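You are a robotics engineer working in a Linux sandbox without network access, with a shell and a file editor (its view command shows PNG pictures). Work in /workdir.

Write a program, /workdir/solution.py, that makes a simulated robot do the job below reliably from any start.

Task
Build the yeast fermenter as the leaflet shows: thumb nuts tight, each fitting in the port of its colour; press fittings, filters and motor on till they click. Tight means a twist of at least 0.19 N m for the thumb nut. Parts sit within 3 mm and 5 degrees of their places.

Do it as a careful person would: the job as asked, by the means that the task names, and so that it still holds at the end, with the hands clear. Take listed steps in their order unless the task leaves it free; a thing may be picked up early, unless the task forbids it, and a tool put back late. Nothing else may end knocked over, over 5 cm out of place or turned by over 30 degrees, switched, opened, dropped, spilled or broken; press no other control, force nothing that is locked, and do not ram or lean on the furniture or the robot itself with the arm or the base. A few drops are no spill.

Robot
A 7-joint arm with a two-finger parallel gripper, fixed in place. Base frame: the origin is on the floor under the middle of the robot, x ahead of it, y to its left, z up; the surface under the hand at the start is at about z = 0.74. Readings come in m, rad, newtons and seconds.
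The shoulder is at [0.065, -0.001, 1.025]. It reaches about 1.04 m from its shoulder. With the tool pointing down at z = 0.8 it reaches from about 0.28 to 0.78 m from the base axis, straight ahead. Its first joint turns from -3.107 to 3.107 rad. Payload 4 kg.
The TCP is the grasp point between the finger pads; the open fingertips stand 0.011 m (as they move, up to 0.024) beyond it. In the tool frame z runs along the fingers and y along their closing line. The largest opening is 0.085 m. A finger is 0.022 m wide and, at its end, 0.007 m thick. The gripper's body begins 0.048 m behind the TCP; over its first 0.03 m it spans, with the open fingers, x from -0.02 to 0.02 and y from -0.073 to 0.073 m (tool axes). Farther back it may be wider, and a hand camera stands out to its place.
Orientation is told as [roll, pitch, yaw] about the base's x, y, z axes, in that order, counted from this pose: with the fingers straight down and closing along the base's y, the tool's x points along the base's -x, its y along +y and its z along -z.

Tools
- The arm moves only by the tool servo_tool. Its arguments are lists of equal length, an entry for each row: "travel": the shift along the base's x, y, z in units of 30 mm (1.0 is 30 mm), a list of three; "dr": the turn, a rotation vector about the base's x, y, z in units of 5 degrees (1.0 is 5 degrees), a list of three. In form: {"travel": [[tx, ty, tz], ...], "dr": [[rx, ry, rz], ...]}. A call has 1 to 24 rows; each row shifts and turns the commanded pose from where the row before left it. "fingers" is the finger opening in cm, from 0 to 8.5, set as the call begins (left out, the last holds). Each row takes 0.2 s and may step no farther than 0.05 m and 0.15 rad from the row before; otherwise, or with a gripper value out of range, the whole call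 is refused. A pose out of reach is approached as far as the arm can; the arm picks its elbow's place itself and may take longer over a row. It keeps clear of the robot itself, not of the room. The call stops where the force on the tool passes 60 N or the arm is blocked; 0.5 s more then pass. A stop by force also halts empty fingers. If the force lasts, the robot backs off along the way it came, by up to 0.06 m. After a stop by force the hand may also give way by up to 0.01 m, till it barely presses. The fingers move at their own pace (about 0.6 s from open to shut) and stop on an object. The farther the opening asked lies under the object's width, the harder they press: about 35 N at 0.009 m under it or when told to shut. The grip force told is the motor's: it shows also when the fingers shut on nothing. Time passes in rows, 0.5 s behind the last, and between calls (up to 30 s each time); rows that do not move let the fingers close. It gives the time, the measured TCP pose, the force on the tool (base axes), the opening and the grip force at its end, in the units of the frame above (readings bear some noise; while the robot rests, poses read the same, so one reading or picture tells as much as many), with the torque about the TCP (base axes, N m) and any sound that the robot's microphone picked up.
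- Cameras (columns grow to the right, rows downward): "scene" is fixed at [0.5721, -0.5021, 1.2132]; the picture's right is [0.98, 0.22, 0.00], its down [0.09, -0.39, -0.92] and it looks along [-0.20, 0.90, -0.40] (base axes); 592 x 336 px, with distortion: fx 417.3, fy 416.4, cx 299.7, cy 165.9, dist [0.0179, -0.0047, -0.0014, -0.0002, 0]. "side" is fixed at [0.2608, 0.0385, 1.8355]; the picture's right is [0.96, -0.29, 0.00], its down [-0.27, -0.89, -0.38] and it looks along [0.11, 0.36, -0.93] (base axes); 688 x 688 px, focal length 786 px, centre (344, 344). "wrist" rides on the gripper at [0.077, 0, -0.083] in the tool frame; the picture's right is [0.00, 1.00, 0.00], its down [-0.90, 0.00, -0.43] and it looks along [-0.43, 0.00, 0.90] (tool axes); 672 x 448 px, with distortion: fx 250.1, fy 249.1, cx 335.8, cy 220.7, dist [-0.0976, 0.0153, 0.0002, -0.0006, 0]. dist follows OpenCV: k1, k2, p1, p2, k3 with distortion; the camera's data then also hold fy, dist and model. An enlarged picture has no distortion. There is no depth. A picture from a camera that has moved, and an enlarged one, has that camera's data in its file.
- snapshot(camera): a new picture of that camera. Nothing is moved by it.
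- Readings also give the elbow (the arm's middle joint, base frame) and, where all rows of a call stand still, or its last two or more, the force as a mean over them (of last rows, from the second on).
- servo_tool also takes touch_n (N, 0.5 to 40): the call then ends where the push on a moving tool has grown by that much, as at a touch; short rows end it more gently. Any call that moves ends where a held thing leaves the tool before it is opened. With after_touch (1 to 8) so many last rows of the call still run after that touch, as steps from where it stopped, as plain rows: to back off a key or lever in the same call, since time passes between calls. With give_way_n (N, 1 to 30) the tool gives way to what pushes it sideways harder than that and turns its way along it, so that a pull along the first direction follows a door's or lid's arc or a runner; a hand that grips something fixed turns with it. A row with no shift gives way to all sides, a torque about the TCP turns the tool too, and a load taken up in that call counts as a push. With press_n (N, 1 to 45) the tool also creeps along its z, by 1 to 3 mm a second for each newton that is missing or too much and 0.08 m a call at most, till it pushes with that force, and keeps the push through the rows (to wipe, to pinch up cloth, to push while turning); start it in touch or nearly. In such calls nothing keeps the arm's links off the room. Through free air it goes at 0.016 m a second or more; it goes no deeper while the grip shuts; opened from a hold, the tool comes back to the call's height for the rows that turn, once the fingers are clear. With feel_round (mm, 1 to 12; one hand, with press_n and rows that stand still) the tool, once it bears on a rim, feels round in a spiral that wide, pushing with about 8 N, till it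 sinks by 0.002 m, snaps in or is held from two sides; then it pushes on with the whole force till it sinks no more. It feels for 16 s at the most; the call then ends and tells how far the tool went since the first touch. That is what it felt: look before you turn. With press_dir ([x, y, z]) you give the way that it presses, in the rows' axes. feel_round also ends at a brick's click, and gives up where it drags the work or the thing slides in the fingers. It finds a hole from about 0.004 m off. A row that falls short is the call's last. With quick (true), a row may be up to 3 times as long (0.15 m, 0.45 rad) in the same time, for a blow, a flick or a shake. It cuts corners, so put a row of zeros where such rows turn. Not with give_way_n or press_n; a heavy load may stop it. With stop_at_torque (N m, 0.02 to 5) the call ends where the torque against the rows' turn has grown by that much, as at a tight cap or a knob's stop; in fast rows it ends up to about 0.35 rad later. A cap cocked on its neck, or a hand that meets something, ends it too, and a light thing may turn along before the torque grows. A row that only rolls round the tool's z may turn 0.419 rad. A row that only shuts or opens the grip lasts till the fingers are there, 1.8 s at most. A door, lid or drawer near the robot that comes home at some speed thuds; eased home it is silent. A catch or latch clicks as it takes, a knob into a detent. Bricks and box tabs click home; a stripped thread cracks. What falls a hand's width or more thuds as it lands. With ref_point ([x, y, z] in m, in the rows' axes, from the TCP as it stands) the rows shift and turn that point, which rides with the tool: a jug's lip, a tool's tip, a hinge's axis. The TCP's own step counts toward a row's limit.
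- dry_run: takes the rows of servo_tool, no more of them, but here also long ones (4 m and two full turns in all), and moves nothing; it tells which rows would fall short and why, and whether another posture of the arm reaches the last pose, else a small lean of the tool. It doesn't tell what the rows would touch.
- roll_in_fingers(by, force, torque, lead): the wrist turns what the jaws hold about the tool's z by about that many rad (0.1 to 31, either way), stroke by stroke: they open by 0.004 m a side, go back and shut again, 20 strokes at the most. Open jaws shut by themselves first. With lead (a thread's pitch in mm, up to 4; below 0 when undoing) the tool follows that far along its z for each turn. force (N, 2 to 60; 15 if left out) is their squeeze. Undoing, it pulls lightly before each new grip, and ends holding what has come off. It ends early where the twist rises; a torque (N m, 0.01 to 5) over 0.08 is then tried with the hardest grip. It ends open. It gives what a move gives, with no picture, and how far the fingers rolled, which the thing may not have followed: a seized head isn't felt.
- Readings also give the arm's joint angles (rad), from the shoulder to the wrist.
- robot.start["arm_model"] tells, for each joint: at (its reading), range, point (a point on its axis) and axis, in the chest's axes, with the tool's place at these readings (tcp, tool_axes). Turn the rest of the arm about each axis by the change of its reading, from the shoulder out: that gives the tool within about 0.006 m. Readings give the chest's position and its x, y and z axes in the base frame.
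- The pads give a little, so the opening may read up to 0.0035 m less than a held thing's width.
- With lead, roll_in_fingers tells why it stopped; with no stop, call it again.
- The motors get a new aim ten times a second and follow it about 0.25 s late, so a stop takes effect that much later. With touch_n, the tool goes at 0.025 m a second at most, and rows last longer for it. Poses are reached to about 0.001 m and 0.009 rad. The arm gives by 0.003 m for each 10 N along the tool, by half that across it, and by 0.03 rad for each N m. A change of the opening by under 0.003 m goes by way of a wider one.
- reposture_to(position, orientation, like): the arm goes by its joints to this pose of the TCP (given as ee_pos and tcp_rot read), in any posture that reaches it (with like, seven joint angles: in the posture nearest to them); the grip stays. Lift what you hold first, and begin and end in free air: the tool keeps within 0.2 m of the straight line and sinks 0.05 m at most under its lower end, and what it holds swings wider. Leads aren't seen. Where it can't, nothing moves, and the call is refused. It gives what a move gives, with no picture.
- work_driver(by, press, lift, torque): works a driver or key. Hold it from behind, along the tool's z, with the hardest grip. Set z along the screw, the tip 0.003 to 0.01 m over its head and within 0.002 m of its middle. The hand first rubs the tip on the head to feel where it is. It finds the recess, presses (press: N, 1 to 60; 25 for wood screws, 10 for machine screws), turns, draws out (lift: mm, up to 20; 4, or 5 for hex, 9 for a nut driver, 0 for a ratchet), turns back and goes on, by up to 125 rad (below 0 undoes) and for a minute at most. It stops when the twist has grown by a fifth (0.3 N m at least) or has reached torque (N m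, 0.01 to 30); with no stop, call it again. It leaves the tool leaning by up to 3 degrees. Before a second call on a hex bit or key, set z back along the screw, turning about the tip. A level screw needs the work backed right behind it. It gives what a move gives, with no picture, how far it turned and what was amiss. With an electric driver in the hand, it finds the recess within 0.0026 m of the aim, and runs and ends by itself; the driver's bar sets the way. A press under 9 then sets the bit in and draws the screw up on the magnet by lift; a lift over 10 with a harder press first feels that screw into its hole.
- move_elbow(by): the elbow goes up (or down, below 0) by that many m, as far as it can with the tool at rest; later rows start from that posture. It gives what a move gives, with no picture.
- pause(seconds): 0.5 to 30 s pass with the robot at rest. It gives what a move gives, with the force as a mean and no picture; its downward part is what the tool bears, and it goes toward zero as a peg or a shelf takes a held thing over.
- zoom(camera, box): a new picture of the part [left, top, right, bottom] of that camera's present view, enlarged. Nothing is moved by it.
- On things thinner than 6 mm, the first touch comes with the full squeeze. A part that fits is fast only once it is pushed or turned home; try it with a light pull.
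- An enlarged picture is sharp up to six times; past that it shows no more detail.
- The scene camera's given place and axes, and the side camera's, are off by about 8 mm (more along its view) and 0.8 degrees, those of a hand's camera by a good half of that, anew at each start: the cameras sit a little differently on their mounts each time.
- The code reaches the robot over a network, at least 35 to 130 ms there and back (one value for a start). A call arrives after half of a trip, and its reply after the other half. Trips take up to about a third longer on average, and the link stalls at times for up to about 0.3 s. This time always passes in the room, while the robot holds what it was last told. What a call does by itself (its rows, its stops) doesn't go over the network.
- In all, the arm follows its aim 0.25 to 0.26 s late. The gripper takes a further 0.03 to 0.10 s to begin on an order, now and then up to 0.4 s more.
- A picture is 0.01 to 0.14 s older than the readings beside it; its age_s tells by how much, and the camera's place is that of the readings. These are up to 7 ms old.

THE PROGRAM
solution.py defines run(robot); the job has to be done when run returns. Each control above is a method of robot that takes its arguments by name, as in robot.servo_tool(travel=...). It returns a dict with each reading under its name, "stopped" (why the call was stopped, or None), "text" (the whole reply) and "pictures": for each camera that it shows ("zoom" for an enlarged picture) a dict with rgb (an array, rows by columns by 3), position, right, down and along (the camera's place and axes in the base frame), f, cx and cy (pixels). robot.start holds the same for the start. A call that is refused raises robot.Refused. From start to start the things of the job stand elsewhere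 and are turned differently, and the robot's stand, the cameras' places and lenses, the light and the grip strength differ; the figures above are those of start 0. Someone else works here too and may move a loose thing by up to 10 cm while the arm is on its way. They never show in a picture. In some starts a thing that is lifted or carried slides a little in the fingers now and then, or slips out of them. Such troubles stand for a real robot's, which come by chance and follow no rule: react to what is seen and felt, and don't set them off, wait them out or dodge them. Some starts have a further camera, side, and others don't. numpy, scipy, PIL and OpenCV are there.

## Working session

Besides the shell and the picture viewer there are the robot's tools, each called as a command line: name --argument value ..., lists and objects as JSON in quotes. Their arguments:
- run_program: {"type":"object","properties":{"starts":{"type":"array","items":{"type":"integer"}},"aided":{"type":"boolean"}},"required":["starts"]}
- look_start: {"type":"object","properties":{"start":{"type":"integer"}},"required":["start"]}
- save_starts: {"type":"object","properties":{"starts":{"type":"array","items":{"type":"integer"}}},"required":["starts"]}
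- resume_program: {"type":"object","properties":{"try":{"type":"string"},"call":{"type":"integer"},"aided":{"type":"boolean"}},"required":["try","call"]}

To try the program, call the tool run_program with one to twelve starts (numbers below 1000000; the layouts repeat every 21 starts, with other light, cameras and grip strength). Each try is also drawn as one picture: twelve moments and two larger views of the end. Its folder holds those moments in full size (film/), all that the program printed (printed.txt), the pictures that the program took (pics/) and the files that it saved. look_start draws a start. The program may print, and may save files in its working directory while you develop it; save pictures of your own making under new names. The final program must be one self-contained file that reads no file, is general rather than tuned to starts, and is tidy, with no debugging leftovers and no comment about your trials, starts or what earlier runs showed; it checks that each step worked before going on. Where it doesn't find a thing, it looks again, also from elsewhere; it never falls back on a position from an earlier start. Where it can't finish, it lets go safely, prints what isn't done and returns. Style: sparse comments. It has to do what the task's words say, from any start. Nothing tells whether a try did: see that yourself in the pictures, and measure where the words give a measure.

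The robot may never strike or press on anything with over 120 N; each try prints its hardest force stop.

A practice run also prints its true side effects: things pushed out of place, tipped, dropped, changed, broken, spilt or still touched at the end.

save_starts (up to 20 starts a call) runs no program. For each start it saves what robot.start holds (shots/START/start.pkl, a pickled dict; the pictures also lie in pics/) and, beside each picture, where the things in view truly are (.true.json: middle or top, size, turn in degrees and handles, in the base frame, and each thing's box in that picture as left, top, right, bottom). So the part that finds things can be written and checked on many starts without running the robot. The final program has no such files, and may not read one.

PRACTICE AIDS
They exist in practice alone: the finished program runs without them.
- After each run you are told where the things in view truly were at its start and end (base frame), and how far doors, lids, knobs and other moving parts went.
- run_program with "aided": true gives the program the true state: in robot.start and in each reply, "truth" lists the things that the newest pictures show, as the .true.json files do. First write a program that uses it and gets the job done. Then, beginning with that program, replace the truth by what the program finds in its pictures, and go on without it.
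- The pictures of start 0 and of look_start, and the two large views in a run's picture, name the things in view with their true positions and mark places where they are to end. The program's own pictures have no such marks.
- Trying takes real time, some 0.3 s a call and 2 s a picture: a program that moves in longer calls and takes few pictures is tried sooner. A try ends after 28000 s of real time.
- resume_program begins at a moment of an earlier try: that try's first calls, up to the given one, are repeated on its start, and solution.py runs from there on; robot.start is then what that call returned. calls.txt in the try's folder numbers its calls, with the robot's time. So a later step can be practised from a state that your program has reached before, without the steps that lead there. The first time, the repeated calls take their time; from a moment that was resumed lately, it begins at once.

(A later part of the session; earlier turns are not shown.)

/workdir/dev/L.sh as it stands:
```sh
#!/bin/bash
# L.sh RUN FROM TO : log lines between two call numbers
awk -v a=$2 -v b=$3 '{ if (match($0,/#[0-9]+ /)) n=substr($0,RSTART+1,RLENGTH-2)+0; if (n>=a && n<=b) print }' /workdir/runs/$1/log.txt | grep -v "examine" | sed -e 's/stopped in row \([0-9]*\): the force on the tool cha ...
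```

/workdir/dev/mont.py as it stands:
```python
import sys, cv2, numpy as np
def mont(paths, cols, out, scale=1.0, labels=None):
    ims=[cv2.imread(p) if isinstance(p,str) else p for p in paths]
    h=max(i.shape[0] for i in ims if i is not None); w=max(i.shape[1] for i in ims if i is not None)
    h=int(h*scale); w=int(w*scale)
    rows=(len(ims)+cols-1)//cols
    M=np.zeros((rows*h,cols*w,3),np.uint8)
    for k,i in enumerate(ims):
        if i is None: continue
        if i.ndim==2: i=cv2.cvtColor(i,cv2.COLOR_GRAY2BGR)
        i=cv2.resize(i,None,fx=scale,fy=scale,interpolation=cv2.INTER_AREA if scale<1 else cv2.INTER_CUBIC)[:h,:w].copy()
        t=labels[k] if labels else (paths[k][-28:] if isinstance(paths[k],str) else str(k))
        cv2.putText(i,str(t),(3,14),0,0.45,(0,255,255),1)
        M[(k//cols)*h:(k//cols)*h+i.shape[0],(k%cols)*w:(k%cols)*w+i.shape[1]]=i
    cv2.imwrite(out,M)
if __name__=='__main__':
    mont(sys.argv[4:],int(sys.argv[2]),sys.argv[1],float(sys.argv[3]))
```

```bash
cd /workdir; sed -n 380,760p src/f_job.py
```

```text
        changes = grid(None, (42, 3), None, (0.3, 0.05), None, (0.3, 0.05))
        for view in views:
            for _, pose in self.identify(part, view, point, reach):
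                middle = pose(model.middle)
                axes = axes_round(unit(middle - view.camera.p), view.camera.R[:, 0])
                pose, share = fit(views, model, Freedom(pose, [3, 10, 3, 0.1, 0.1, 0.1], axes, middle), changes, 1.2, tries=2)
                merit = self.merit(part, views, pose, share)
                if merit > most and self.is_free(part, pose):
                    best, most = pose, merit
        if best:
            part.rest(part.evened(best))
        return bool(best)

    def places(self, part, chart, last):
        """Where the part may have come to rest, as (point, reach), the likeliest first."""
        on_vessel = [(self.base.pose.p + height * UP, 70) for height in ((150, 25) if self.glass.placed else (25,))]
        doubtful, reach = [], 0.3 * part.model.size + 14
        for point in sorted(chart.newcomers(self.first_map, part.model), key=lambda point: gap(point, last)):
            views = best_views(chart.views, part.bounds(Pose(point), 10), 2)
            found = [entry for view in views for entry in self.identify(part, view, point, reach) if self.is_free(part, entry[1])]
            merit, pose = max(found, key=lambda entry: entry[0], default=(0, Pose(point)))
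            place = np.array([*pose(part.model.middle)[:2], BENCH]), reach
            if merit > 1:
                yield place
            else:
                doubtful.append((merit, place))
        yield from on_vessel
        yield from (place for _, place in sorted(doubtful, key=lambda entry: -entry[0])[:5])

    def search(self, part, last):
        """Finds a part that was last known to be at a point, however it has come to rest."""
        for shift in (0.0, 0.2):
            part.rest(None)
            chart = self.chart(self.survey(shift))
            if self.find(part, chart):
                if self.measure(part, 4, all_round=True) if part.sunk else self.inspect(part, part.pose.p, 12):
                    return
                part.rest(None)
            if any(self.inspect(part, *place) for place in self.places(part, chart, last)):
                return
        raise Trouble(f"the {part.name} is nowhere to be seen")


# ---------------------------------------------------------------- the job

STACK_TOP, NUT_START, NUT_SEAT, NUT_TORQUE = 164.5, 159.0, 153.5, 0.26
ROUND_ABOUT = np.concatenate([np.zeros((2, 3)), polar(1.2, np.radians([0, 120, 240])), polar(2.0, np.radians([60, 180, 300]))])


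class Job(Bench):
    def __init__(self, robot):
        super().__init__(robot)
        self.seat, self.lost_at = None, None

    def plan_grip(self, part):
        grip = self.choose(part.grips(), part.opening, part, max(part.sunk + 12, 55))
        if grip is None:
            raise Trouble(f"there is no way to reach the {part.name}")
        return grip

    def reach_for(self, part):
        """Brings the open fingers round the part."""
        for _ in range(3):
            if part.pose is None:
                self.search(part, self.middle if self.lost_at is None else self.lost_at)
            grip = self.plan_grip(part)
            self.travel(grip.backed(part.depth_in(grip) + 30), part.opening)
            if pose := self.measure(part, 9):
                part.pose = pose
                return self.enclose(part, self.plan_grip(part))
            self.lost_at, part.pose = part.pose.p, None
        raise Trouble(f"the {part.name} could not be measured")

    def enclose(self, part, grip):
        depth = part.depth_in(grip) + 4
        self.travel(grip.backed(depth), part.opening)
        if self.arm.descend(depth, 8, grip.R[:, 2]):
            raise Trouble(f"the fingers met something on their way to the {part.name}")

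    def holding(self):
        width = self.held.width
        return max(width - 5.0, 0.7) < self.arm.opening < width + (5 if self.held.off else 2.5)

    def check_hold(self):
        if not self.holding():
            raise Trouble(f"the {self.held.name} has left the fingers")

    def pick(self, part):
        arm = self.arm
        self.reach_for(part)
        arm.fingers(0)
        part.pose = min(part.alike(), key=lambda pose: pose.R[:, 2] @ arm.hand.R[:, 2])
        self.held, self.in_hand = part, arm.hand.inv() @ part.pose
        self.in_hand.p[1] = np.sign(self.in_hand.p[1]) * part.off
        if not self.holding():
            self.held = None
            arm.fingers(part.opening)
            raise Trouble(f"the fingers missed the {part.name}")
        if arm.line(arm.aim.raised(part.sunk + 15), step=20):
            raise Trouble(f"the {part.name} could not be lifted")
        self.check_hold()

    @property
    def carried(self):
        return self.arm.hand @ self.in_hand

    def measure_held(self):
        self.check_hold()
        part = self.held
        for margin, changes in ((9, grid((2, 1), None, (10, 1), None, (0.1, 0.02), (0.3, 0.02) if part is self.plate else None)),
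                                (35, grid((14, 1), None, (24, 1), None, (0.5, 0.025), None))):
            view = self.arm.view_of(part.bounds(self.carried, margin))
            spread = [0.5, 0.4, 4, 0.03 if part.off else 0.004, 0.03, 0.1 if part.period or part.off else 0]
            pivot = view.hand([0, 0, fingertips(part.width) - part.pad])
            freedom = Freedom(view.hand @ self.in_hand, np.multiply(spread, margin / 9), axes_round(view.hand.R[:, 1], UP), pivot)
            found, share = fit([view], part.model, freedom, changes)
            if share > 0.7 * part.trust:
                self.in_hand = view.hand.inv() @ found
                return
        raise BadGrip(f"the {part.name} is not in the fingers as it should be")

    def hand_for(self, pose):
        return pose @ self.in_hand.inv()

    def bring(self, seat, clear, stop=0.0):
        """Holds the part `clear` over its seat; gives the seat, turned as suits the hand."""
        part = self.held
        yaws = np.arange(0, 2 * np.pi - 0.01, part.period if part.model in (PLATE, CAGE) else np.pi / 12)
        for _ in range(3):
            hands = [(self.hand_for(seat @ Pose(stop * UP, turn(yaw))), 0) for yaw in yaws]
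            hand = self.choose(hands, part.opening, lift=clear - stop)
            if hand is None or self.in_hand.lean < np.pi - SLANT:
                break
            self.seat = (hand @ self.in_hand).raised(-stop)
            self.travel(self.hand_for(self.seat.raised(clear)))
            self.measure_held()
            if self.carried.lean < 0.12:
                return self.seat if part.period else Pose(seat.p, seat.R @ turn(wrap(self.carried.yaw - seat.yaw)))
        raise BadGrip(f"the {part.name} cannot be set in its place with this grip")

    def height_over(self, seat):
        return self.carried.p[2] - seat.p[2]

    def insert(self, seat, gate, to, arrived):
        """Lowers the part toward `to`, through a narrow place at `gate`; both are heights over the seat.

        Where the part is stopped before it has arrived, it is measured anew and tried a little to the side.
        """
        part, arm = self.held, self.arm
        arm.heard = ""
        for offset in ROUND_ABOUT:
            arm.settle_at(self.hand_for(seat.shifted(offset).raised(gate + 2.5)), 0.7 if part.off or part.model in (PLATE, MOTOR) else 1.2)
            self.check_hold()
            arm.descend(self.height_over(seat) - to, 5 if part.off else 10)
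            self.check_hold()
            if arrived():
                return
            arm.line(arm.aim.raised(gate + 8 - self.height_over(seat)), step=20, rest=3)
            self.measure_held()
        raise BadGrip(f"the {part.name} does not go down")

    def let_go(self, pose, sunk=0.0, placed=True):
        part, self.held = self.held, None
        self.arm.fingers(part.opening)
        part.rest(pose, sunk, placed)
        self.arm.line(self.arm.aim.backed(max(part.depth_in(self.arm.aim), 10) + 30), step=25, rest=3)

    def check_seated(self, part):
        for all_round in (False, True):
            pose = self.measure(part, 2.0 if all_round else 0.2, 8.0, all_round)
            if pose and pose.p[2] - part.pose.p[2] < (3.0 if all_round else 4.0):
                return
        self.lost_at, part.pose, part.placed = part.pose.p, pose, False
        raise Trouble(f"the {part.name} is not in its place")

    def resting_poses(self, part):
        """Poses on free spots for the held part, each with a cost: best upright, else lying so that it is easy to grip."""
        model, obstacles = part.model, self.obstacles()
        axis = FINGERS_DOWN @ self.in_hand.R[:, 2]
        for spot, lean, side in product(self.last_map.clearings(model.radius + 12), {*part.leans, part.pose.lean}, (1, -1)):
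            tilt = wrap(side * lean - np.arctan2(axis[0], axis[2]))
            for yaw in np.arange(12 * (-SLANT < tilt < STEEPEST + 0.1)) * np.pi / 6:
                pose = model.resting(spot, hand_axes(yaw, tilt) @ self.in_hand.R)
                room = min(self.last_map.room_round(part.bounds(pose, 0)), clearance(part.bounds(pose, 0), obstacles))
                if room > 8:
                    short = np.clip(BENCH + 2.5 - self.hand_for(pose)(hand_cloud(part.width))[:, 2].min(), 0, 8)
                    next_grip = part.grip(Pose(pose.p, leaning(pose)), 0, -min(lean, np.radians(42)))
                    yield pose.raised(short), 100 * lean + 4 * short - room + min(strain(next_grip, part.opening, obstacles, 55), 200)

    def set_down(self):
        """Puts the held part on a free spot, or back where it was."""
        part = self.held
        poses = [(part.pose.turned(yaw * UP, part.pose(part.model.middle)), 600)
                 for yaw in np.arange(12 if part.sunk else 1) * np.pi / 6]
        poses += [] if part.sunk else self.resting_poses(part)
        hand = self.choose([(self.hand_for(pose), cost) for pose, cost in poses], part.opening, lift=part.sunk + 20)
        if hand is None:
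            raise Trouble(f"there is no place to put the {part.name} down")
        pose = hand @ self.in_hand
        self.travel(hand.raised(part.sunk + 20))
        if part.sunk:
            self.measure_held()
            self.insert(pose, part.sunk, -4, lambda: self.height_over(pose) < 5)
        else:
            self.arm.descend(21, 3)
        self.let_go(part.evened(pose), part.sunk, placed=False)

    def stack(self, part, guide, height, gate, stop):
        """Sets the part over the guide's middle; the fingers can follow it down to `stop` over its seat."""
        seat = Pose([*self.parts[guide].pose.p[:2], BENCH + height], self.base.pose.R)
        seat = self.bring(seat, max(gate, 30) + 14 if part.model is SHAFT else STACK_TOP + 14 - height, stop)
        self.insert(seat, gate, stop or -4, lambda: self.height_over(seat) < stop + 4)
        self.let_go(seat)
        self.check_seated(part)
        if part.model in (GLASS, CAGE):
            self.glass.pose = self.measure(self.glass, 3.0) or self.glass.pose

    def resists_pull(self):
        return self.arm.follow([self.arm.aim.raised(k / 2) for k in range(1, 13)], touch_n=3)

    def start_nut(self, part, stud):
        seat = self.bring(self.base.pose @ Pose(stud + NUT_START * UP), 16.5)
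        self.insert(seat, 2.5, NUT_SEAT - NUT_START, self.resists_pull)
        self.let_go(seat)
        self.check_seated(part)

    def screw(self, part, by):
        """Turns a nut down its stud; gives how far it went before it came tight, or None."""
        arm, rolled = self.arm, 0.0
        upright = [(hand, cost) for hand, cost in part.grips() if hand.lean > np.pi - 0.01]
        self.enclose(part, self.choose(upright, part.opening, part) or self.plan_grip(part))
        tight = False
        while rolled < by - 1 and not tight:
            reply = arm.call("roll_in_fingers", by=min(by - rolled, 31.0), force=15, torque=NUT_TORQUE, lead=1.0)
            arm.aim = arm.hand
            rolled += max(abs(reply["fingers rolled"]), 0.2)
            tight = "torque asked" in (reply["stopped"] or "")
        self.held = part
        self.let_go(Pose([*part.pose.p[:2], max(part.pose.p[2] - rolled / (2 * np.pi), BENCH + NUT_SEAT)]))
        self.check_seated(part)
        return rolled if tight else None

    def tighten_nuts(self):
        """Runs all nuts down, then tightens them in turn till none moves any more."""
        nuts, firm = [part for part in self.parts.values() if part.model is NUT], 0
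        for nut in nuts[::-1]:
            self.screw(nut, 28)
        for nut in nuts * 4:
            rolled = self.screw(nut, 15)
            firm = 0 if rolled is None else firm + 1 if rolled < 1.5 else 1
            if firm == 3:
                return
        raise Trouble("the nuts do not come tight")

    def press_on(self, part, seat, gate):
        arm = self.arm
        seat = self.bring(seat, gate + 14)
        self.insert(seat, gate, -4, lambda: "snap" in arm.heard or self.height_over(seat) < 6)
        for force in (12, 20, 26):
            if "snap" not in arm.heard:
                arm.follow([arm.aim] * 4, press_n=force, press_dir=[0, 0, -1])
        if "snap" not in arm.heard:
            raise Trouble(f"the {part.name} does not click")
        self.let_go(seat, part.stem)
        self.check_seated(part)

    def recover(self, part, trouble):
        """Draws back after a step that failed; tells if the part has dropped into its place."""
        arm = self.arm
        if self.held and self.holding():
            arm.line(arm.aim.raised(40), step=20)
            if isinstance(trouble, BadGrip):
                self.set_down()
            return False
        if self.held:
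            self.held, self.lost_at, part.pose = None, self.carried.p, None
        arm.follow([arm.aim] * 4, part.opening)
        arm.line(arm.aim.backed(50), step=20)
        if part.pose is None and self.seat and gap(self.lost_at, self.seat.p) < 20:
            part.rest(self.seat, part.stem, True)
            self.check_seated(part)
            return True
        return False

    def install(self, name, step, *where):
        part, self.seat = self.parts[name], None
        for attempts_left in range(7, -1, -1):
            try:
                if self.held is not part:
                    self.pick(part)
                return step(part, *where)
            except Trouble as trouble:
                if not attempts_left:
                    raise
                with suppress(Trouble):
                    if self.recover(part, trouble) and (step != self.press_on or "snap" in self.arm.heard):
                        return

    def withdraw(self):
        """Leaves whatever is held at rest, and takes the hand away."""
        arm = self.arm
        with suppress(Trouble):
            if self.held and self.holding():
                self.set_down()
        with suppress(Trouble):
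            if self.held and self.holding():
                arm.descend(arm.hand.p[2] - BENCH, 3)
            arm.fingers(self.held.opening if self.held else arm.opening)
            self.held = None
            arm.line(arm.aim.raised(70), step=20, rest=2)

    def measure_plate(self):
        plate = self.plate
        views = self.look_round(plate.bounds(plate.pose, 6), 85, (-0.9, 0.9))
        nuts = [(part.model, part.pose) for part in self.parts.values() if part.model is NUT]
        pose, share = fit(views, PLATE, Freedom(plate.pose, [1, 1, 1, 0.01, 0.01, 0.02]), hiding=nuts)
        if share > plate.trust:
            plate.pose = pose

    def fitting(self, name, colour):
        stem = self.parts[name].stem
        self.install(name, self.press_on, self.plate.pose @ Pose(PORTS[colour] - stem * UP), stem)

    def filter_on(self, name, fitting):
        below = self.parts[fitting]
        self.install(name, self.press_on, below.pose @ Pose((below.model.height - 10) * UP), 10)

    def steps(self):
        yield "finding the parts", self.take_stock
        for name, *where in (("shaft", "base", 29.5, 28, 0), ("lower impeller", "base", 63.5, 101, 38),
                             ("spacer", "base", 77.5, 87, 23), ("upper impeller", "base", 105.5, 59, 0),
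                             ("glass", "base", 22.3, 8, 0), ("cage", "glass", 30, 112, 28),
                             ("gasket", "glass", 133.3, 9, 0), ("head plate", "base", 145, 19.5, 0)):
            yield name, partial(self.install, name, self.stack, *where)
        for number, stud in enumerate(STUDS, 1):
            yield f"nut {number}", partial(self.install, f"nut {number}", self.start_nut, stud)
        yield "tightening the nuts", self.tighten_nuts
        yield "measuring the head plate", self.measure_plate
        for name, colour in (("yellow probe", "yellow"), ("green probe", "green"), ("red probe", "red"),
                             ("plug", "white"), ("condenser", "orange"), ("sparger", "blue")):
            yield name, partial(self.fitting, name, colour)
        for name, fitting in (("orange filter", "condenser"), ("blue filter", "sparger")):
            yield name, partial(self.filter_on, name, fitting)
        yield "motor", lambda: self.install("motor", self.press_on, self.plate.pose @ Pose(15.2 * UP), 14)


def run(robot):
    job = Job(robot)
    steps = list(job.steps())
    for done, (_, step) in enumerate(steps):
        try:
            step()
        except Trouble as trouble:
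            print(f"Stopped: {trouble}. Not done: {', '.join(name for name, _ in steps[done:])}.")
            break
    else:
        print("The fermenter is built.")
    job.withdraw()
```

```bash
cd /workdir; cat dev/hooks.py dev/build.py dev/exp13.py dev/exp5.py dev/exp8.py dev/story.py dev/data.py dev/refit.py
```

```text
# ---- dev hooks
import pickle, time, re, os, sys, traceback
np.set_printoptions(precision=2, suppress=True, linewidth=200)
COUNT = [0]
FITS = []
T0 = time.time()
TRUTH = {}
JOB = [None]
LOG = open('log.txt', 'w', buffering=1)
def log(*a): print(*a, file=LOG)


class Spy:
    def __init__(self, robot):
        self._r = robot; self.start = robot.start; self.Refused = robot.Refused

    def __getattr__(self, name):
        def f(**k):
            try: r = getattr(self._r, name)(**k)
            except self.Refused as e:
                COUNT[0] += 1; log(f'  #{COUNT[0]} REFUSED {name} {e}'); raise
            COUNT[0] += 1
            if r.get('truth') is not None: TRUTH[COUNT[0]] = r['truth']
            if name not in ('zoom', 'snapshot'):
                known = ('time_s','ee_pos','tcp_rot','force','mean force','ft_torque','grip_width','finger_force','joint angles','elbow','joints allow','chest')
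                extra = [l for l in r['text'].split('\n') if l and not l.startswith(known)]
                o = {a: (round(b, 2) if isinstance(b, float) else b) for a, b in k.items() if a not in ('travel', 'dr', 'position', 'orientation', 'like') and b is not None}
                log(f"  #{COUNT[0]} t={r['time_s']:.0f}/{time.time()-T0:.0f} {name[:5]}{len(k.get('travel',[]))} {o or ''} p={np.round(np.array(r['ee_pos'])*1000,1).tolist()} F={r.get('mean force',r['force'])} T={r['ft_torque']} w={r['grip_width']*1000:.1f}/{r['finger_force']:.0f} j3,7={r['joint angles'][2]:.1f},{r['joint angles'][6]:.1f}", (r['stopped'] or '')[:90], [e[:300] for e in extra if not e.startswith('stopped in row')] or '')
            return r
        return f


def overlay(v, model, pose, hiding=()):
    im = (255*(v.rgb/255.)**0.8).astype(np.uint8)[...,::-1].copy(); P, T = v.outline(model, pose, hiding)
    if len(P):
        sc = v.scale(pose(P.mean(0))); px, n, w = v.snap(pose(P), T@pose.R.T, max(1.2, 0.3*sc)); uv = v.project(pose(P))
        ok = (abs(((uv-px)*n).sum(1)) < 0.9*max(1, 0.3*sc)) & (w > 0.4)
        for u, o in zip(uv, ok): cv2.circle(im, tuple(np.round(u*16).astype(int)), 12, (255,255,0) if o else (255,0,255), -1, cv2.LINE_AA, 4)
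    return im


def mname(model):
    return next((k for k, v in globals().items() if v is model and k.isupper()), 'X')


_fit, _vinit = fit, View.__init__
def _vi(self, picture, hand, mount, opening):
    _vinit(self, picture, hand, mount, opening); self.call = COUNT[0]
    with open('views.pkl', 'ab') as f:
        pickle.dump((COUNT[0], {k: (cv2.imencode('.png', v)[1] if k == 'rgb' else v) for k, v in picture.items()}, hand.p, hand.R, opening, mount.p, mount.R), f)
View.__init__ = _vi
QUIET = [0]
TN = dict(SHAFT='shaft', IMPELLER='impeller', SPACER='spacer', GLASS='glass', CAGE='cage', GASKET='gasket', PLATE='plate', NUT='nut', PROBE='probe', THIN_PROBE='probe', SPARGER='sparger', CONDENSER='condenser', PLUG='plug', FILTER='filter', MOTOR='motor', BASE='base')


def true_off(model, pose, call):
    c = pose([0, 11.3 if model is PLATE else 0, model.height / 2])
    ts = [t for t in TRUTH.get(call, []) if TN.get(mname(model), '?') in t['name']]
    if not ts: return ''
    t = min(ts, key=lambda t: np.linalg.norm(np.array(t['centre']) * 1000 - c))
    return f"err={c - np.array(t['centre']) * 1000} ttilt={t['tilt']}"


def fit(views, model, freedom, changes=None, blur=0.6, hiding=(), *a, **k):
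    pose, share = _fit(views, model, freedom, changes, blur, hiding, *a, **k)
    if QUIET[0]: return pose, share
    P = lambda p: (p.p, p.R)
    who = traceback.extract_stack()[-2].name
    FITS.append(dict(model=mname(model), who=who, views=[(v.call, P(v.hand), P(v.camera), v.opening) for v in views], pose=P(pose), share=share,
                     start=P(freedom.pose), spread=freedom.spread, axes=freedom.axes, pivot=freedom.pivot, hiding=[(mname(m), P(p)) for m, p in hiding], truth=TRUTH.get(views[-1].call)))
    log(f'  fit@{views[-1].call} {who} {mname(model)} {share:.2f} at={pose.p} d={freedom.axes.T @ (pose.p - freedom.pose.p)} r={np.degrees(freedom.axes.T @ twist(pose.R @ freedom.pose.R.T))}', true_off(model, pose, views[-1].call))
    cv2.imwrite(f'fit_{views[-1].call:03d}_{mname(model)}.jpg', overlay(views[-1], model, pose, hiding))
    pickle.dump(FITS, open('fits.pkl', 'wb'))
    return pose, share


def traced(cls, name, quiet=False, show=lambda self, a, r: r):
    old = getattr(cls, name)
    def new(self, *a, **k):
        QUIET[0] += quiet
        try: r = old(self, *a, **k)
        finally: QUIET[0] -= quiet
        log(f' {name}', *[x.name for x in a if isinstance(x, Part)], show(self, a, r))
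        return r
    setattr(cls, name, new)
traced(Bench, 'find', True, lambda s, a, r: (r, a[0].pose and (a[0].pose.p, round(np.degrees(wrap(a[0].pose.yaw))))))
traced(Bench, 'examine', False, lambda s, a, r: f'{r[0]:.2f} {a[2]}')
traced(Bench, 'calibrate', True, lambda s, a, r: (r, (CAMERA.inv() @ s.arm.mount).p))
traced(Bench, 'choose', False, lambda s, a, r: r and f'roll={wrist_roll(r):.1f} tilt={180-np.degrees(r.lean):.0f} room={clearance(r(hand_cloud(a[1])), s.obstacles(a[2] if len(a) > 2 else None)):.1f} reach={reach_margin(r):.0f}')
traced(Job, 'insert', False, lambda s, a, r: f'{s.height_over(a[0]):.1f} miss={(s.carried.p - a[0].p)[:2]} lean={np.degrees(s.carried.lean):.1f}')
traced(Job, 'screw')
def pstr(p): return p and f'{p.p} lean={np.degrees(p.lean):.0f} az={np.degrees(bearing(p.R[:, 2])):.0f}'
traced(Bench, 'identify', True, lambda s, a, r: [round(float(m), 2) for m, _ in r] + [a[2][:2].round()])
def _shown(s, a, r):
    if r: cv2.imwrite(f'insp_{COUNT[0]:03d}.jpg', np.hstack([overlay(v, a[0].model, a[0].pose) for v in LAST[0]]))
    m, pose, share = max(MERITS, key=lambda e: e[0], default=(0, None, 0)); MERITS.clear()
    if pose and not r: cv2.imwrite(f'nope_{COUNT[0]:03d}.jpg', np.hstack([overlay(v, a[0].model, pose) for v in LAST[0]]))
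    pose = a[0].pose if r else pose
    return f'@{COUNT[0]} {a[1][:2].round()} {r} merit={m:.2f}/{share:.2f} {pstr(pose)} ' + (true_off(a[0].model, pose, COUNT[0]) if pose else '')
MERITS = []
_merit = Bench.merit
def _m(self, part, views, pose, share):
    m = _merit(self, part, views, pose, share)
    if sys._getframe(1).f_code.co_name == 'inspect': MERITS.append((m, pose, share))
    return m
Bench.merit = _m
traced(Bench, 'inspect', True, _shown)
LAST = [None]
traced(Bench, 'look_round', False, lambda s, a, r: LAST.__setitem__(0, r) or len(r))
traced(Job, 'pick', False, lambda s, a, r: f'slant={180 - np.degrees(s.in_hand.lean):.0f} tilt={180 - np.degrees(s.arm.hand.lean):.0f}')
traced(Job, 'set_down')
traced(Job, 'recover')
_tinit = Trouble.__init__
def _ti(self, *a): _tinit(self, *a); log('TROUBLE', *a); TROUBLES.append(f'#{COUNT[0]} {str(a[0])[:70]}')
Trouble.__init__ = _ti
TROUBLES = []


def freeze(x):
    if isinstance(x, Pose): return ('POSE', x.p, x.R)
    if isinstance(x, Map): return ('MAP', [(getattr(v, 'folder', os.getcwd()), v.call) for v in x.views], x.gains)
    if isinstance(x, dict): return {k: freeze(v) for k, v in x.items()}
    return x
def thaw(x):
    if isinstance(x, tuple) and len(x) == 3 and isinstance(x[0], str) and x[0] == 'POSE': return Pose(x[1], x[2])
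    if isinstance(x, dict): return {k: thaw(v) for k, v in x.items()}
    return x


def checkpoint(job, tag):
    s = dict(count=COUNT[0], tag=tag, job={k: v for k, v in job.__dict__.items() if k not in ('arm', 'parts', 'held', 'base', 'plate', 'glass')}, held=job.held and job.held.name,
             parts={n: {k: v for k, v in p.__dict__.items() if k in ('pose', 'placed', 'sunk', 'home')} for n, p in job.parts.items()},
             arm={k: v for k, v in job.arm.__dict__.items() if k in ('aim', 'mount')}, reply={k: v for k, v in job.arm.reply.items() if k != 'pictures'})
    pickle.dump(freeze(s), open(f'ck_{COUNT[0]}.pkl', 'wb'))
    log(f'== {COUNT[0]} {tag}')


def load_views(folder, calls, mount):
    out = []
    with open(folder + '/views.pkl', 'rb') as f:
        while len(out) < len(calls):
            c, pic, p, R, op, *_ = pickle.load(f)
            if c in calls:
                n, COUNT[0] = COUNT[0], c
                out.append(View(dict(pic, rgb=cv2.imdecode(pic['rgb'], 1)), Pose(p, R), mount, op)); COUNT[0] = n
    return out


def restore(robot, path):
    s = thaw(pickle.load(open(path, 'rb')))
    robot.start = dict(s['reply'], pictures=pickle.load(open('/workdir/shots/0/start.pkl', 'rb'))['pictures'])
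    job = Job(robot); job.__dict__.update(s['job']); job.arm.__dict__.update(s['arm']); COUNT[0] = s['count']
    for n, p in s['parts'].items(): job.parts[n].__dict__.update(p)
    for k in ('first_map', 'last_map'):
        if m := s['job'].get(k): setattr(job, k, Map(load_views(os.path.dirname(path), [c for _, c in m[1]], job.arm.mount), job.middle, 600, m[2]))
    job.held = job.parts[s['held']] if s['held'] else None
    return job, s['tag']


def dev_run(robot, skip=(), until=None, go_on=()):
    pickle.dump(robot.start.get('truth'), open('truth.pkl', 'wb'))
    robot = Spy(robot)
    job, tag = restore(robot, RESUME) if RESUME else (Job(robot), None)
    name = None
    try:
        for name, step in job.steps():
            if tag and name != tag: continue
            tag = None
            if name.startswith(skip): continue
            checkpoint(job, name)
            try: step()
            except Trouble:
                if not name.endswith(go_on): raise
                log('FAILED', name); TROUBLES.insert(0, 'FAILED ' + name); job.withdraw()
            if name == until: break
        end = 'END'
    except Trouble as e:
        end = f'GAVE UP at {name}'
    except Exception:
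        log(traceback.format_exc()); end = f'CRASH at {name} ' + traceback.format_exc()[-200:]
    with suppress(Exception): job.withdraw()
    pickle.dump(TRUTH, open('truths.pkl', 'wb'))
    log(end); print(end, f'{time.time()-T0:.0f}s cpu {time.process_time():.0f}', [t for t in TROUBLES if 'left the tool' not in t][:4])
import sys,glob
# build.py final | build.py EXPFILE [RESUME_CK]
src=''.join(open(f).read() for f in sorted(glob.glob('/workdir/src/*.py')))
if sys.argv[1]!='final':
    src+=open('/workdir/dev/hooks.py').read()+f"RESUME = {repr(sys.argv[2]) if len(sys.argv)>2 else None}\n"+open(sys.argv[1]).read()
open('/workdir/solution.py','w').write(src.rstrip()+'\n'); compile(src,'s','exec')
def forced(robot, names, p, limit=900):
    """Lets a part fall once, somewhere on its first carry."""
    rng = np.random.default_rng(int(abs(robot.start['ee_pos'][0] * 1e5)) + SEED)
    todo = {n for n in names if rng.random() < p}
    log('WILL DROP', todo)
    armed, began = [None], [0]
    follow, bring, install, insp = Arm.follow, Job.bring, Job.install, Bench.inspect
    def new_bring(self, *a):
        if self.held.name in todo: todo.discard(self.held.name); armed[0] = self
        return bring(self, *a)
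    def new_follow(self, poses, opening=None, **k):
        job = armed[0]
        if job is None or len(poses) < 6: return follow(self, poses, opening, **k)
        armed[0] = None
        n = int(rng.integers(1, len(poses) - 3))
        if r := follow(self, poses[:n]): return r
        log('DROP', job.held.name, f'{n}/{len(poses)}', job.carried.p - BENCH * UP, f'to base {gap(job.carried.p, job.base.pose.p):.0f}')
        follow(self, [self.aim] * 3, job.held.opening + 6)
        follow(self, [self.aim.raised(20), self.aim.raised(40)] + [self.aim.raised(40)] * 2)
        follow(self, [self.aim], 0)
        return 'the held thing left the tool (forced)'
    def new_install(self, *a):
        began[0] = time.time()
        return install(self, *a)
    def new_inspect(self, *a):
        if time.time() - began[0] > limit: raise Trouble('dev time limit')
        return insp(self, *a)
    search = Bench.search
    def new_search(self, *a):
        if time.time() - began[0] > limit: raise Trouble('dev time limit')
        return search(self, *a)
    Arm.follow, Job.bring, Job.install, Bench.inspect, Bench.search = new_follow, new_bring, new_install, new_inspect, new_search
    return rng
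SEED = 0
EARLY = ['shaft', 'lower impeller', 'spacer', 'upper impeller', 'cage', 'gasket', 'head plate', 'nut 1', 'nut 2', 'nut 3']
LATE = ['yellow probe', 'green probe', 'red probe', 'plug', 'condenser', 'sparger', 'orange filter', 'blue filter', 'motor']
def run(robot):
    early = int(abs(robot.start['ee_pos'][1] * 1e4)) % 2
    forced(robot, EARLY if early else LATE, 0.6, 700)
    dev_run(robot, skip=('tight',), until='nut 3' if early else None, go_on=('impeller', 'spacer', 'cage', 'gasket', '1', '2', '3', 'probe', 'plug', 'condenser', 'sparger', 'filter', 'shaft'))
def run(robot):
    dev_run(robot, skip=('tight',))
def run(robot):
    dev_run(robot)
import sys,re,glob
# story.py RUN [step-substring] [max lines]
d=glob.glob(f'/workdir/runs/{sys.argv[1]}')[0]; want=sys.argv[2] if len(sys.argv)>2 else ''; mx=int(sys.argv[3]) if len(sys.argv)>3 else 12
steps=[]; n=0
for l in open(d+'/log.txt'):
    l=l.rstrip()
    if m:=re.match(r'  #(\d+)',l): n=int(m.group(1))
    if l.startswith('=='): steps.append([l]); continue
    if not steps: continue
    l=re.sub(r'\s+',' ',l).replace('[ ','[').replace(' ]',']')
    l=re.sub(r'(\d)\.\d*(?=[ \]])',r'\1',l) if not l.startswith(' inspect') else l
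    name=steps[-1][0].split(None,2)[2]
    l=l.replace('the '+name,'it').replace(name,'')
    if l.startswith("TROUBLE") and "way: None" in l: continue
    if l.startswith("TROUBLE"): steps[-1].append(f'#{n}!'+l[8:].replace('the arm stopped on its way:','WAY').replace('the held thing left the tool','LEFT').replace('; the commanded pose is now the measured one','').replace('stopped in ','').replace('the force on the tool passed its limit','FORCE')[:48])
    elif l.startswith(' inspect'):
        m=re.search(r'@(\d+).*(True|False) merit=(\S+).*?(lean=\d+)?( az=\S+)? ?(err=.*)?$',l)
        e=re.sub(r'(\d)\.\d*',r'\1',m.group(6) or '')
        steps[-1].append(f"{'I+' if m.group(2)=='True' else 'i-'}{m.group(1)}:{m.group(3)[:4]}"+(f" {m.group(4)} {e}" if m.group(2)=='True' or re.search(r'err=\[-?\d -?\d ',e) else ''))
    elif l.startswith(" pick") and "slant=0" in l: continue
    elif l.startswith(("DROP",'FAILED',' pick',' set_down')): steps[-1].append(l.strip().replace(' None',''))
for s in steps:
    if want in s[0] and any("!" in x or "DROP" in x for x in s): print(s[0][3:],'::',' | '.join(s[1:mx+1]),'...FAILED' if 'FAILED' in s[-1] and len(s)>mx+1 else '')
import pickle, glob, sys, time, os
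exec(''.join(open(f).read() for f in sorted(glob.glob('/workdir/src/*.py'))))
np.set_printoptions(precision=2, suppress=True, linewidth=200)
def records(path):
    out = []
    with open(path + '/views.pkl', 'rb') as f:
        while True:
            try: out.append(pickle.load(f))
            except EOFError: return out
def mkview(r, mount=None):
    c, pic, p, R, op, mp, mR = r
    pic = dict(pic, rgb=cv2.imdecode(pic['rgb'], 1))
    v = View(pic, Pose(p, R), mount or Pose(mp, mR), op); v.call = c; v.rgb = pic['rgb']
    return v
def overlay(v, model, pose, hiding=(), im=None):
    if im is None: im = (255*(v.rgb/255.)**0.8).astype(np.uint8)[...,::-1].copy()
    P, T = v.outline(model, pose, hiding)
    if len(P):
        sc = v.scale(pose(P.mean(0))); px, n, w = v.snap(pose(P), T@pose.R.T, max(1.2, 0.3*sc)); uv = v.project(pose(P))
        ok = (abs(((uv-px)*n).sum(1)) < 0.9*max(1, 0.3*sc)) & (w > 0.4)
        for u, o in zip(uv, ok): cv2.circle(im, tuple(np.round(u*16).astype(int)), 10, (255,255,0) if o else (255,0,255), -1, cv2.LINE_AA, 4)
    return im
sys.path.insert(0, '/workdir/dev')
from mont import mont
S11 = [1,3,5,7,8,10,11,14,15,16,19,20]
def load11(s):
    r=records(f'runs/011_start{s}'); tr=pickle.load(open(f'runs/011_start{s}/truth.pkl','rb'))
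    m=Pose(*pickle.load(open('dev/M11.pkl','rb'))[s])
    return r,tr,m
exec(open('/workdir/dev/data.py').read())
def load_fits(runs, model, who=None):
    out=[]
    for d in runs:
        F=[f for f in pickle.load(open(d+'/fits.pkl','rb')) if f['model']==model and (who is None or f['who'] in who)]
        if not F: continue
        need={c for f in F for c,*_ in f['views']}
        R={r[0]:r for r in records(d) if r[0] in need}
        for f in F:
            f['V']=[mkview(R[c]) for c,*_ in f['views']]; f['run']=d.split('/')[-1]; out.append(f)
    return out
def hid(f): return [(globals()[m],Pose(*p)) for m,p in f['hiding']]
```

```bash
cd /workdir; ls runs | tail -12; d=runs/022_start6; sed -n 1,400p $d/log.txt | awk '/== .* shaft/{exit} {print}' | grep -v "^  #" | cut -c1-190 | grep -n -i -E "base|REFUS|choose|look_round|TROUBLE|calib"; grep -m2 REFUSED $d/log.txt | cut -c1-300; python3 -c "
import pickle
for t in pickle.load(open('$d/truth.pkl','rb')):
    if 'base' in t['name']: print(t)"
```

```text
020_start5
021_start4
022_start0
022_start1
022_start12
022_start2
022_start3
022_start4
022_start6
022_start7
022_start8
022_start9
3:TROUBLE reposture_to was refused: it found no way there; nothing moved
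4: examine base 1.52 [334.98 439.37 740.  ]
5: find base (True, (array([337.42, 437.88, 740.  ]), -45))
8: calibrate (True, array([ 4.18, -0.36,  2.46]))
9: examine base 1.56 [346.25 431.65 740.  ]
10: find base (True, (array([346.42, 431.14, 740.  ]), -45))
49: choose roll=-1.3 tilt=0 room=30.0 reach=157
50: choose roll=-0.0 tilt=0 room=30.0 reach=157
51: choose roll=1.3 tilt=0 room=30.0 reach=157
52: look_round 3
53:  fit@47 <genexpr> BASE 0.82 at=[346.54 431.2  739.69] d=[ 0.12  0.06 -0.31] r=[0.   0.   0.03] 
54:  fit@47 <genexpr> BASE 0.78 at=[346.54 431.18 739.7 ] d=[ 0.12  0.04 -0.3 ] r=[ 0.    0.   -0.02] 
55:  fit@47 <genexpr> BASE 0.73 at=[346.51 431.17 739.74] d=[ 0.09  0.03 -0.26] r=[0.   0.   0.23] 
56:  fit@47 <genexpr> BASE 0.66 at=[346.52 431.15 739.75] d=[ 0.1   0.01 -0.25] r=[0.   0.   0.14] 
57:  fit@47 <genexpr> BASE 0.71 at=[346.55 431.13 739.71] d=[ 0.12 -0.   -0.29] r=[ 0.    0.   -0.18] 
  #1 REFUSED reposture_to it found no way there; nothing moved
```

```bash
cd /workdir; for d in runs/022_* runs/021_* runs/020_*; do echo $d $(grep "measure_base\|<genexpr> BASE" $d/log.txt | head -5 | awk '{print $4}' | tr '\n' ' ') $(grep -c REFUSED $d/log.txt); done
```

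```text
runs/022_start0 0.83 0.78 0.75 0.68 0.72 0
runs/022_start1 0.81 0.77 0.74 0.67 0.70 0
runs/022_start12 0.81 0.76 0.72 0.66 0.69 0
runs/022_start2 0.82 0.75 0.77 0.69 0.68 7
runs/022_start3 0.81 0.76 0.72 0.65 0.69 0
runs/022_start4 0.85 0.77 0.79 0.72 0.68 3
runs/022_start6 0.82 0.78 0.73 0.66 0.71 1
runs/022_start7 0.84 0.75 0.80 0.73 0.69 4
runs/022_start8 0.82 0.75 0.75 0.67 0.68 0
runs/022_start9 0.81 0.76 0.74 0.67 0.70 0
runs/021_start4 0
runs/020_start1 0.82 0.73 0.74 0.67 0.66 0
runs/020_start5 0.84 0.77 0.75 0.68 0.69 0
```

```bash
cd /workdir; d=runs/022_start6; python3 dev/story.py 022_start6 "" 6 | cut -c1-330 | head -8; ls $d | head -30 | tr '\n' ' '; python3 - <<'E'
import pickle,numpy as np
T=pickle.load(open('/workdir/runs/022_start6/truths.pkl','rb'))
last=None
for c in sorted(T):
    for t in T[c]:
        if 'base' in t['name']:
            s=(tuple(np.round(np.array(t['centre'])*1000)),t.get('turn'))
            if s!=last: print(c,s); last=s
print(len(T))
E
```

```text
0 finding the parts :: #1!reposture_to was refused: it found no way there; 
91 upper impeller :: #103!it is not in the fingers as it should be | set_down | I+145:1.29 lean=0 err=[0 -0 0] ttilt=0 | I+180:1.33 lean=0 err=[0 -0 0] ttilt=0 | #181!it could not be measured | I+218:1.36 lean=0 err=[-0 -0 0] ttilt=0 ...FAILED
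373 glass :: #418!it does not go down | set_down 
449 cage :: pick  slant=10 tilt=10 | #496!it does not go down | set_down | #554!it does not go down | set_down | #615!it does not go down 
680 head plate :: #728!it does not go down | set_down | #786!it does not go down | set_down | #839!it does not go down | set_down 
calls.txt ck_0.pkl ck_373.pkl ck_449.pkl ck_47.pkl ck_60.pkl ck_663.pkl ck_680.pkl ck_75.pkl ck_91.pkl film film.png fit_047_BASE.jpg fit_049_SHAFT.jpg fit_055_SHAFT.jpg fit_060_SHAFT.jpg fit_062_IMPELLER.jpg fit_069_IMPELLER.jpg fit_075_IMPELLER.jpg fit_078_SPACER.jpg fit_085_SPACER.jpg fit_091_SPACER.jpg fit_094_IMPELLER.jpg fit_1005_PLATE.jpg fit_100_IMPELLER.jpg fit_1011_PLATE.jpg fit_1017_PLATE.jpg fit_1022_PLATE.jpg fit_1027_PLATE.jpg fit_1033_PLATE.jpg 1112
```

```bash
cd /workdir; d=runs/022_start6; python3 - <<'E'
import pickle,numpy as np
T=pickle.load(open('/workdir/runs/022_start6/truths.pkl','rb'))
print({t['name'] for c in T for t in T[c]})
E
dev/L.sh 022_start6 92 104 200 | head -30; dev/L.sh 022_start6 380 392 200 | head -24; python3 dev/mont.py /tmp/m.jpg 2 0.8 $d/fit_047_BASE.jpg $d/fit_091_SPACER.jpg $d/fit_100_IMPELLER.jpg $(ls $d/fit_3*GLASS.jpg | sed -n 3p)
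```

```text
{'temperature probe', 'sparger tube', 'baffle cage', 'acidity probe', 'head plate', 'spacer sleeve', 'rim gasket', 'impeller', 'stirrer shaft', 'oxygen probe', 'condenser', 'thumb nut', 'glass cylinder'}
  #92 servo2  p=[347.7,434.9,937.2] F=[0.3,0.0,0.1] T=[-0.02,-0.05,-0.01] w=31.9/0 j3,7=-0.1,0.0  
  #93 servo12 fingers: 6.2 p=[305.4,266.0,813.6] F=[0.03,0.26,-0.14] T=[-0.01,0.0,-0.01] w=62.0/0 j3,7=0.0,-0.2  
  fit@94 measure IMPELLER 0.84 at=[303.89 267.49 748.  ] d=[-0.49  1.74  0.  ] r=[ 0.    0.   -0.12] err=[-0.11  0.49  0.  ] ttilt=0
  fit@94 measure IMPELLER 0.83 at=[303.89 267.5  748.  ] d=[-0.  0.  0.] r=[ 0.  0. -0.] err=[-0.11  0.5   0.  ] ttilt=0
 choose upper impeller roll=-0.2 tilt=0 room=6.4 reach=111
  #95 servo7 fingers: 6.2 p=[303.4,267.8,787.0] F=[0.06,-0.2,-0.45] T=[-0.04,0.02,0.0] w=62.0/0 j3,7=0.0,-0.2  
  #96 servo12 touch_n: 8 p=[304.2,268.5,771.8] F=[-0.4,0.2,-0.6] T=[0.02,-0.02,-0.04] w=62.0/0 j3,7=0.0,-0.2  
  #97 servo1 fingers: 0.0 p=[304.1,268.3,771.7] F=[-0.05,-0.14,0.1] T=[0.01,0.01,-0.02] w=48.0/24 j3,7=0.0,-0.2  
  #98 servo1  p=[304.5,267.5,787.4] F=[-0.8,-0.3,-0.5] T=[-0.02,-0.03,-0.01] w=48.0/24 j3,7=0.0,-0.2  
 pick upper impeller slant=0 tilt=0
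 choose roll=-0.2 tilt=0 room=12.7 reach=186
  #99 servo18  p=[346.4,431.6,942.3] F=[0.31,0.24,-0.55] T=[0.01,-0.02,0.0] w=48.0/24 j3,7=-0.0,-0.2  
  fit@100 measure_held IMPELLER 0.79 at=[345.59 431.01 918.25] d=[ 0.36 -0.04 -0.35] r=[-0.27  0.47  0.56] err=[-0.4  -0.09 -0.75] ttilt=1
  #101 servo3  p=[347.3,432.0,930.6] F=[0.47,0.06,-0.84] T=[-0.02,0.0,-0.01] w=48.0/24 j3,7=-0.0,-0.2  
  #102 servo13 touch_n: 10 p=[345.9,433.4,922.9] F=[0.1,-0.1,-0.1] T=[-0.01,-0.02,0.01] w=48.0/24 j3,7=-0.0,-0.2 TOUCH7 
  #103 servo4  p=[345.3,432.2,937.3] F=[-0.19,-0.03,0.02] T=[-0.01,-0.01,0.0] w=48.0/24 j3,7=-0.0,-0.2  
  fit@104 measure_held IMPELLER 0.28 at=[344.24 431.46 918.18] d=[ 0.17 -0.25  4.93] r=[ 0.03  3.98 -0.26] err=[0.89 1.09 2.16] ttilt=45
  fit@105 measure_held IMPELLER 0.34 at=[337.69 425.21 905.39] d=[ 9.22 -0.45 -7.86] r=[-0.09 22.7  -0.93] err=[ -7.25  -6.7  -11.16] ttilt=45
TROUBLE the upper impeller is not in the fingers as it should be
  #380 servo23  p=[396.9,400.4,1038.9] F=[-0.28,0.02,-3.65] T=[-0.06,-0.21,-0.03] w=4.9/22 j3,7=-0.2,0.1  
  fit@381 measure_held GLASS 0.68 at=[348.44 428.36 914.79] d=[ 1.24  1.81 -1.64] r=[0.7  0.1  1.19] err=[-0.43  0.66 -1.21] ttilt=1
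  #382 servo15 touch_n: 8 p=[397.4,399.4,910.3] F=[-0.2,0.3,-3.6] T=[-0.17,-0.21,-0.01] w=4.9/22 j3,7=-0.2,0.1  
  #383 servo3  p=[398.3,401.2,895.5] F=[0.16,-0.2,-4.01] T=[-0.12,-0.18,0.01] w=4.9/22 j3,7=-0.2,0.1  
  #384 servo3  p=[397.0,402.2,895.6] F=[-0.05,-0.01,-3.67] T=[-0.14,-0.16,-0.01] w=4.9/22 j3,7=-0.2,0.1  
  #385 servo12 touch_n: 5 p=[397.1,402.2,892.4] F=[0.0,-0.5,-2.9] T=[-0.04,-0.18,0.01] w=4.9/22 j3,7=-0.2,0.1 TOUCH6 
  #386 servo4  p=[395.9,401.8,901.2] F=[-0.2,-0.13,-4.1] T=[-0.1,-0.19,0.03] w=4.9/22 j3,7=-0.2,0.1  
  fit@387 measure_held GLASS 0.75 at=[346.04 430.09 778.29] d=[-0.08  0.2   0.47] r=[-0.01  0.03 -0.01] err=[-0.06  0.17 -0.71] ttilt=0
  #388 servo3  p=[396.0,403.1,895.8] F=[0.14,0.08,-3.96] T=[-0.12,-0.18,0.0] w=4.9/22 j3,7=-0.2,0.1  
  #389 servo12 touch_n: 5 p=[396.5,404.1,892.3] F=[-0.3,-1.0,-2.5] T=[-0.03,-0.19,0.04] w=4.9/22 j3,7=-0.2,0.1 TOUCH6 
  #390 servo4  p=[396.3,402.9,901.1] F=[0.08,0.03,-3.87] T=[-0.1,-0.17,0.01] w=4.9/22 j3,7=-0.2,0.1  
  fit@391 measure_held GLASS 0.78 at=[346.35 431.15 778.12] d=[ 0.05 -0.08 -0.06] r=[-0.01 -0.01  0.02] err=[-0.74  0.26 -0.88] ttilt=0
  #392 servo3  p=[398.0,401.1,896.1] F=[-0.01,-0.28,-3.99] T=[-0.09,-0.2,0.01] w=4.9/22 j3,7=-0.2,0.1  
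```

View /tmp/m.jpg

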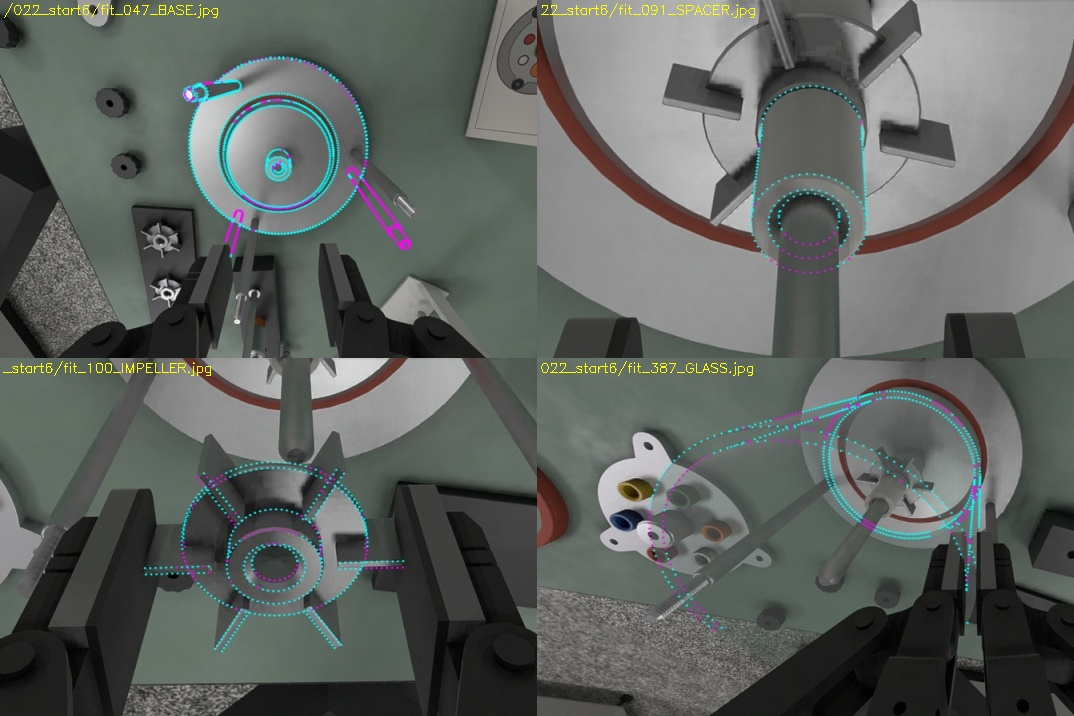

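```bash
cd /workdir; d=runs/022_start6; python3 - <<'E'
import pickle,numpy as np
T=pickle.load(open('/workdir/runs/022_start6/truths.pkl','rb'))
last=None;n=0
for c in sorted(T):
    for t in T[c]:
        if 'shaft' in t['name'] and c>58:
            s=np.round(np.array(t['centre'])*1000)
            if last is None or abs(s-last).max()>1: print(c,s,t['tilt']); last=s;n+=1
    if n>12: break
E
grep -n "REFUSED" runs/022_start[247]/log.txt | cut -c1-220 | awk -F'REFUSED' '{print $1 substr($2,1,130)}' | head -8
```

```text
59 [346. 431. 837.] 0
99 [354. 433. 837.] 0
827 [352. 433. 838.] 2
828 [354. 433. 837.] 0
runs/022_start2/log.txt:830:  #603  servo_tool row 1 steps farther than a row can; nothing moved
runs/022_start2/log.txt:895:  #659  servo_tool row 1 steps farther than a row can; nothing moved
runs/022_start2/log.txt:960:  #715  servo_tool row 1 steps farther than a row can; nothing moved
runs/022_start2/log.txt:1015:  #770  servo_tool row 1 steps farther than a row can; nothing moved
runs/022_start2/log.txt:1080:  #826  servo_tool row 1 steps farther than a row can; nothing moved
runs/022_start2/log.txt:1257:  #971  servo_tool row 1 steps farther than a row can; nothing moved
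runs/022_start2/log.txt:1346:  #1037  servo_tool row 1 steps farther than a row can; nothing moved
runs/022_start4/log.txt:1369:  #737  servo_tool row 1 steps farther than a row can; nothing moved
```

```bash
cd /workdir; d=runs/022_start6; python3 - <<'E'
import pickle,numpy as np
T=pickle.load(open('/workdir/runs/022_start6/truths.pkl','rb'))
for c in range(88,101):
    print(c,[(t['name'][:5],tuple(int(x) for x in np.round(np.array(t['centre'])*1000))) for t in T.get(c,[]) if any(k in t['name'] for k in ('shaft','spacer'))])
E
sed -n 92,100p $d/calls.txt | cut -c1-420; ls $d/pics | sed -n 1,4p; ls $d/pics | wc -l; ls $d | grep -v "^fit\|^ck\|^insp\|^nope"
```

```text
88 [('stirr', (347, 432, 838)), ('space', (347, 433, 856))]
89 [('stirr', (346, 431, 837)), ('space', (346, 431, 832))]
90 [('stirr', (346, 431, 837)), ('space', (346, 431, 832))]
91 [('stirr', (346, 431, 837)), ('space', (346, 431, 832))]
92 [('stirr', (346, 431, 837)), ('space', (346, 431, 832))]
93 [('stirr', (346, 431, 837)), ('space', (346, 431, 832))]
94 [('stirr', (346, 431, 837)), ('space', (346, 431, 832))]
95 [('stirr', (346, 431, 837)), ('space', (346, 431, 832))]
96 [('stirr', (346, 431, 837)), ('space', (346, 431, 832))]
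97 [('stirr', (346, 431, 837)), ('space', (346, 431, 832))]
98 [('stirr', (346, 431, 837)), ('space', (346, 431, 832))]
99 [('stirr', (354, 433, 837)), ('space', (354, 433, 832))]
100 [('stirr', (354, 433, 837)), ('space', (354, 433, 832))]
92 190.4 s servo_tool
93 190.5 s zoom
94 193.2 s servo_tool
95 196.3 s servo_tool
96 197.8 s servo_tool
97 198.6 s servo_tool
98 203.2 s servo_tool
99 203.3 s zoom
100 204.8 s servo_tool
000_scene.json
000_scene.png
000_side.json
000_side.png
638
calls.txt
film
film.png
log.txt
pics
printed.txt
solution.py
truth.pkl
truths.pkl
views.pkl
```

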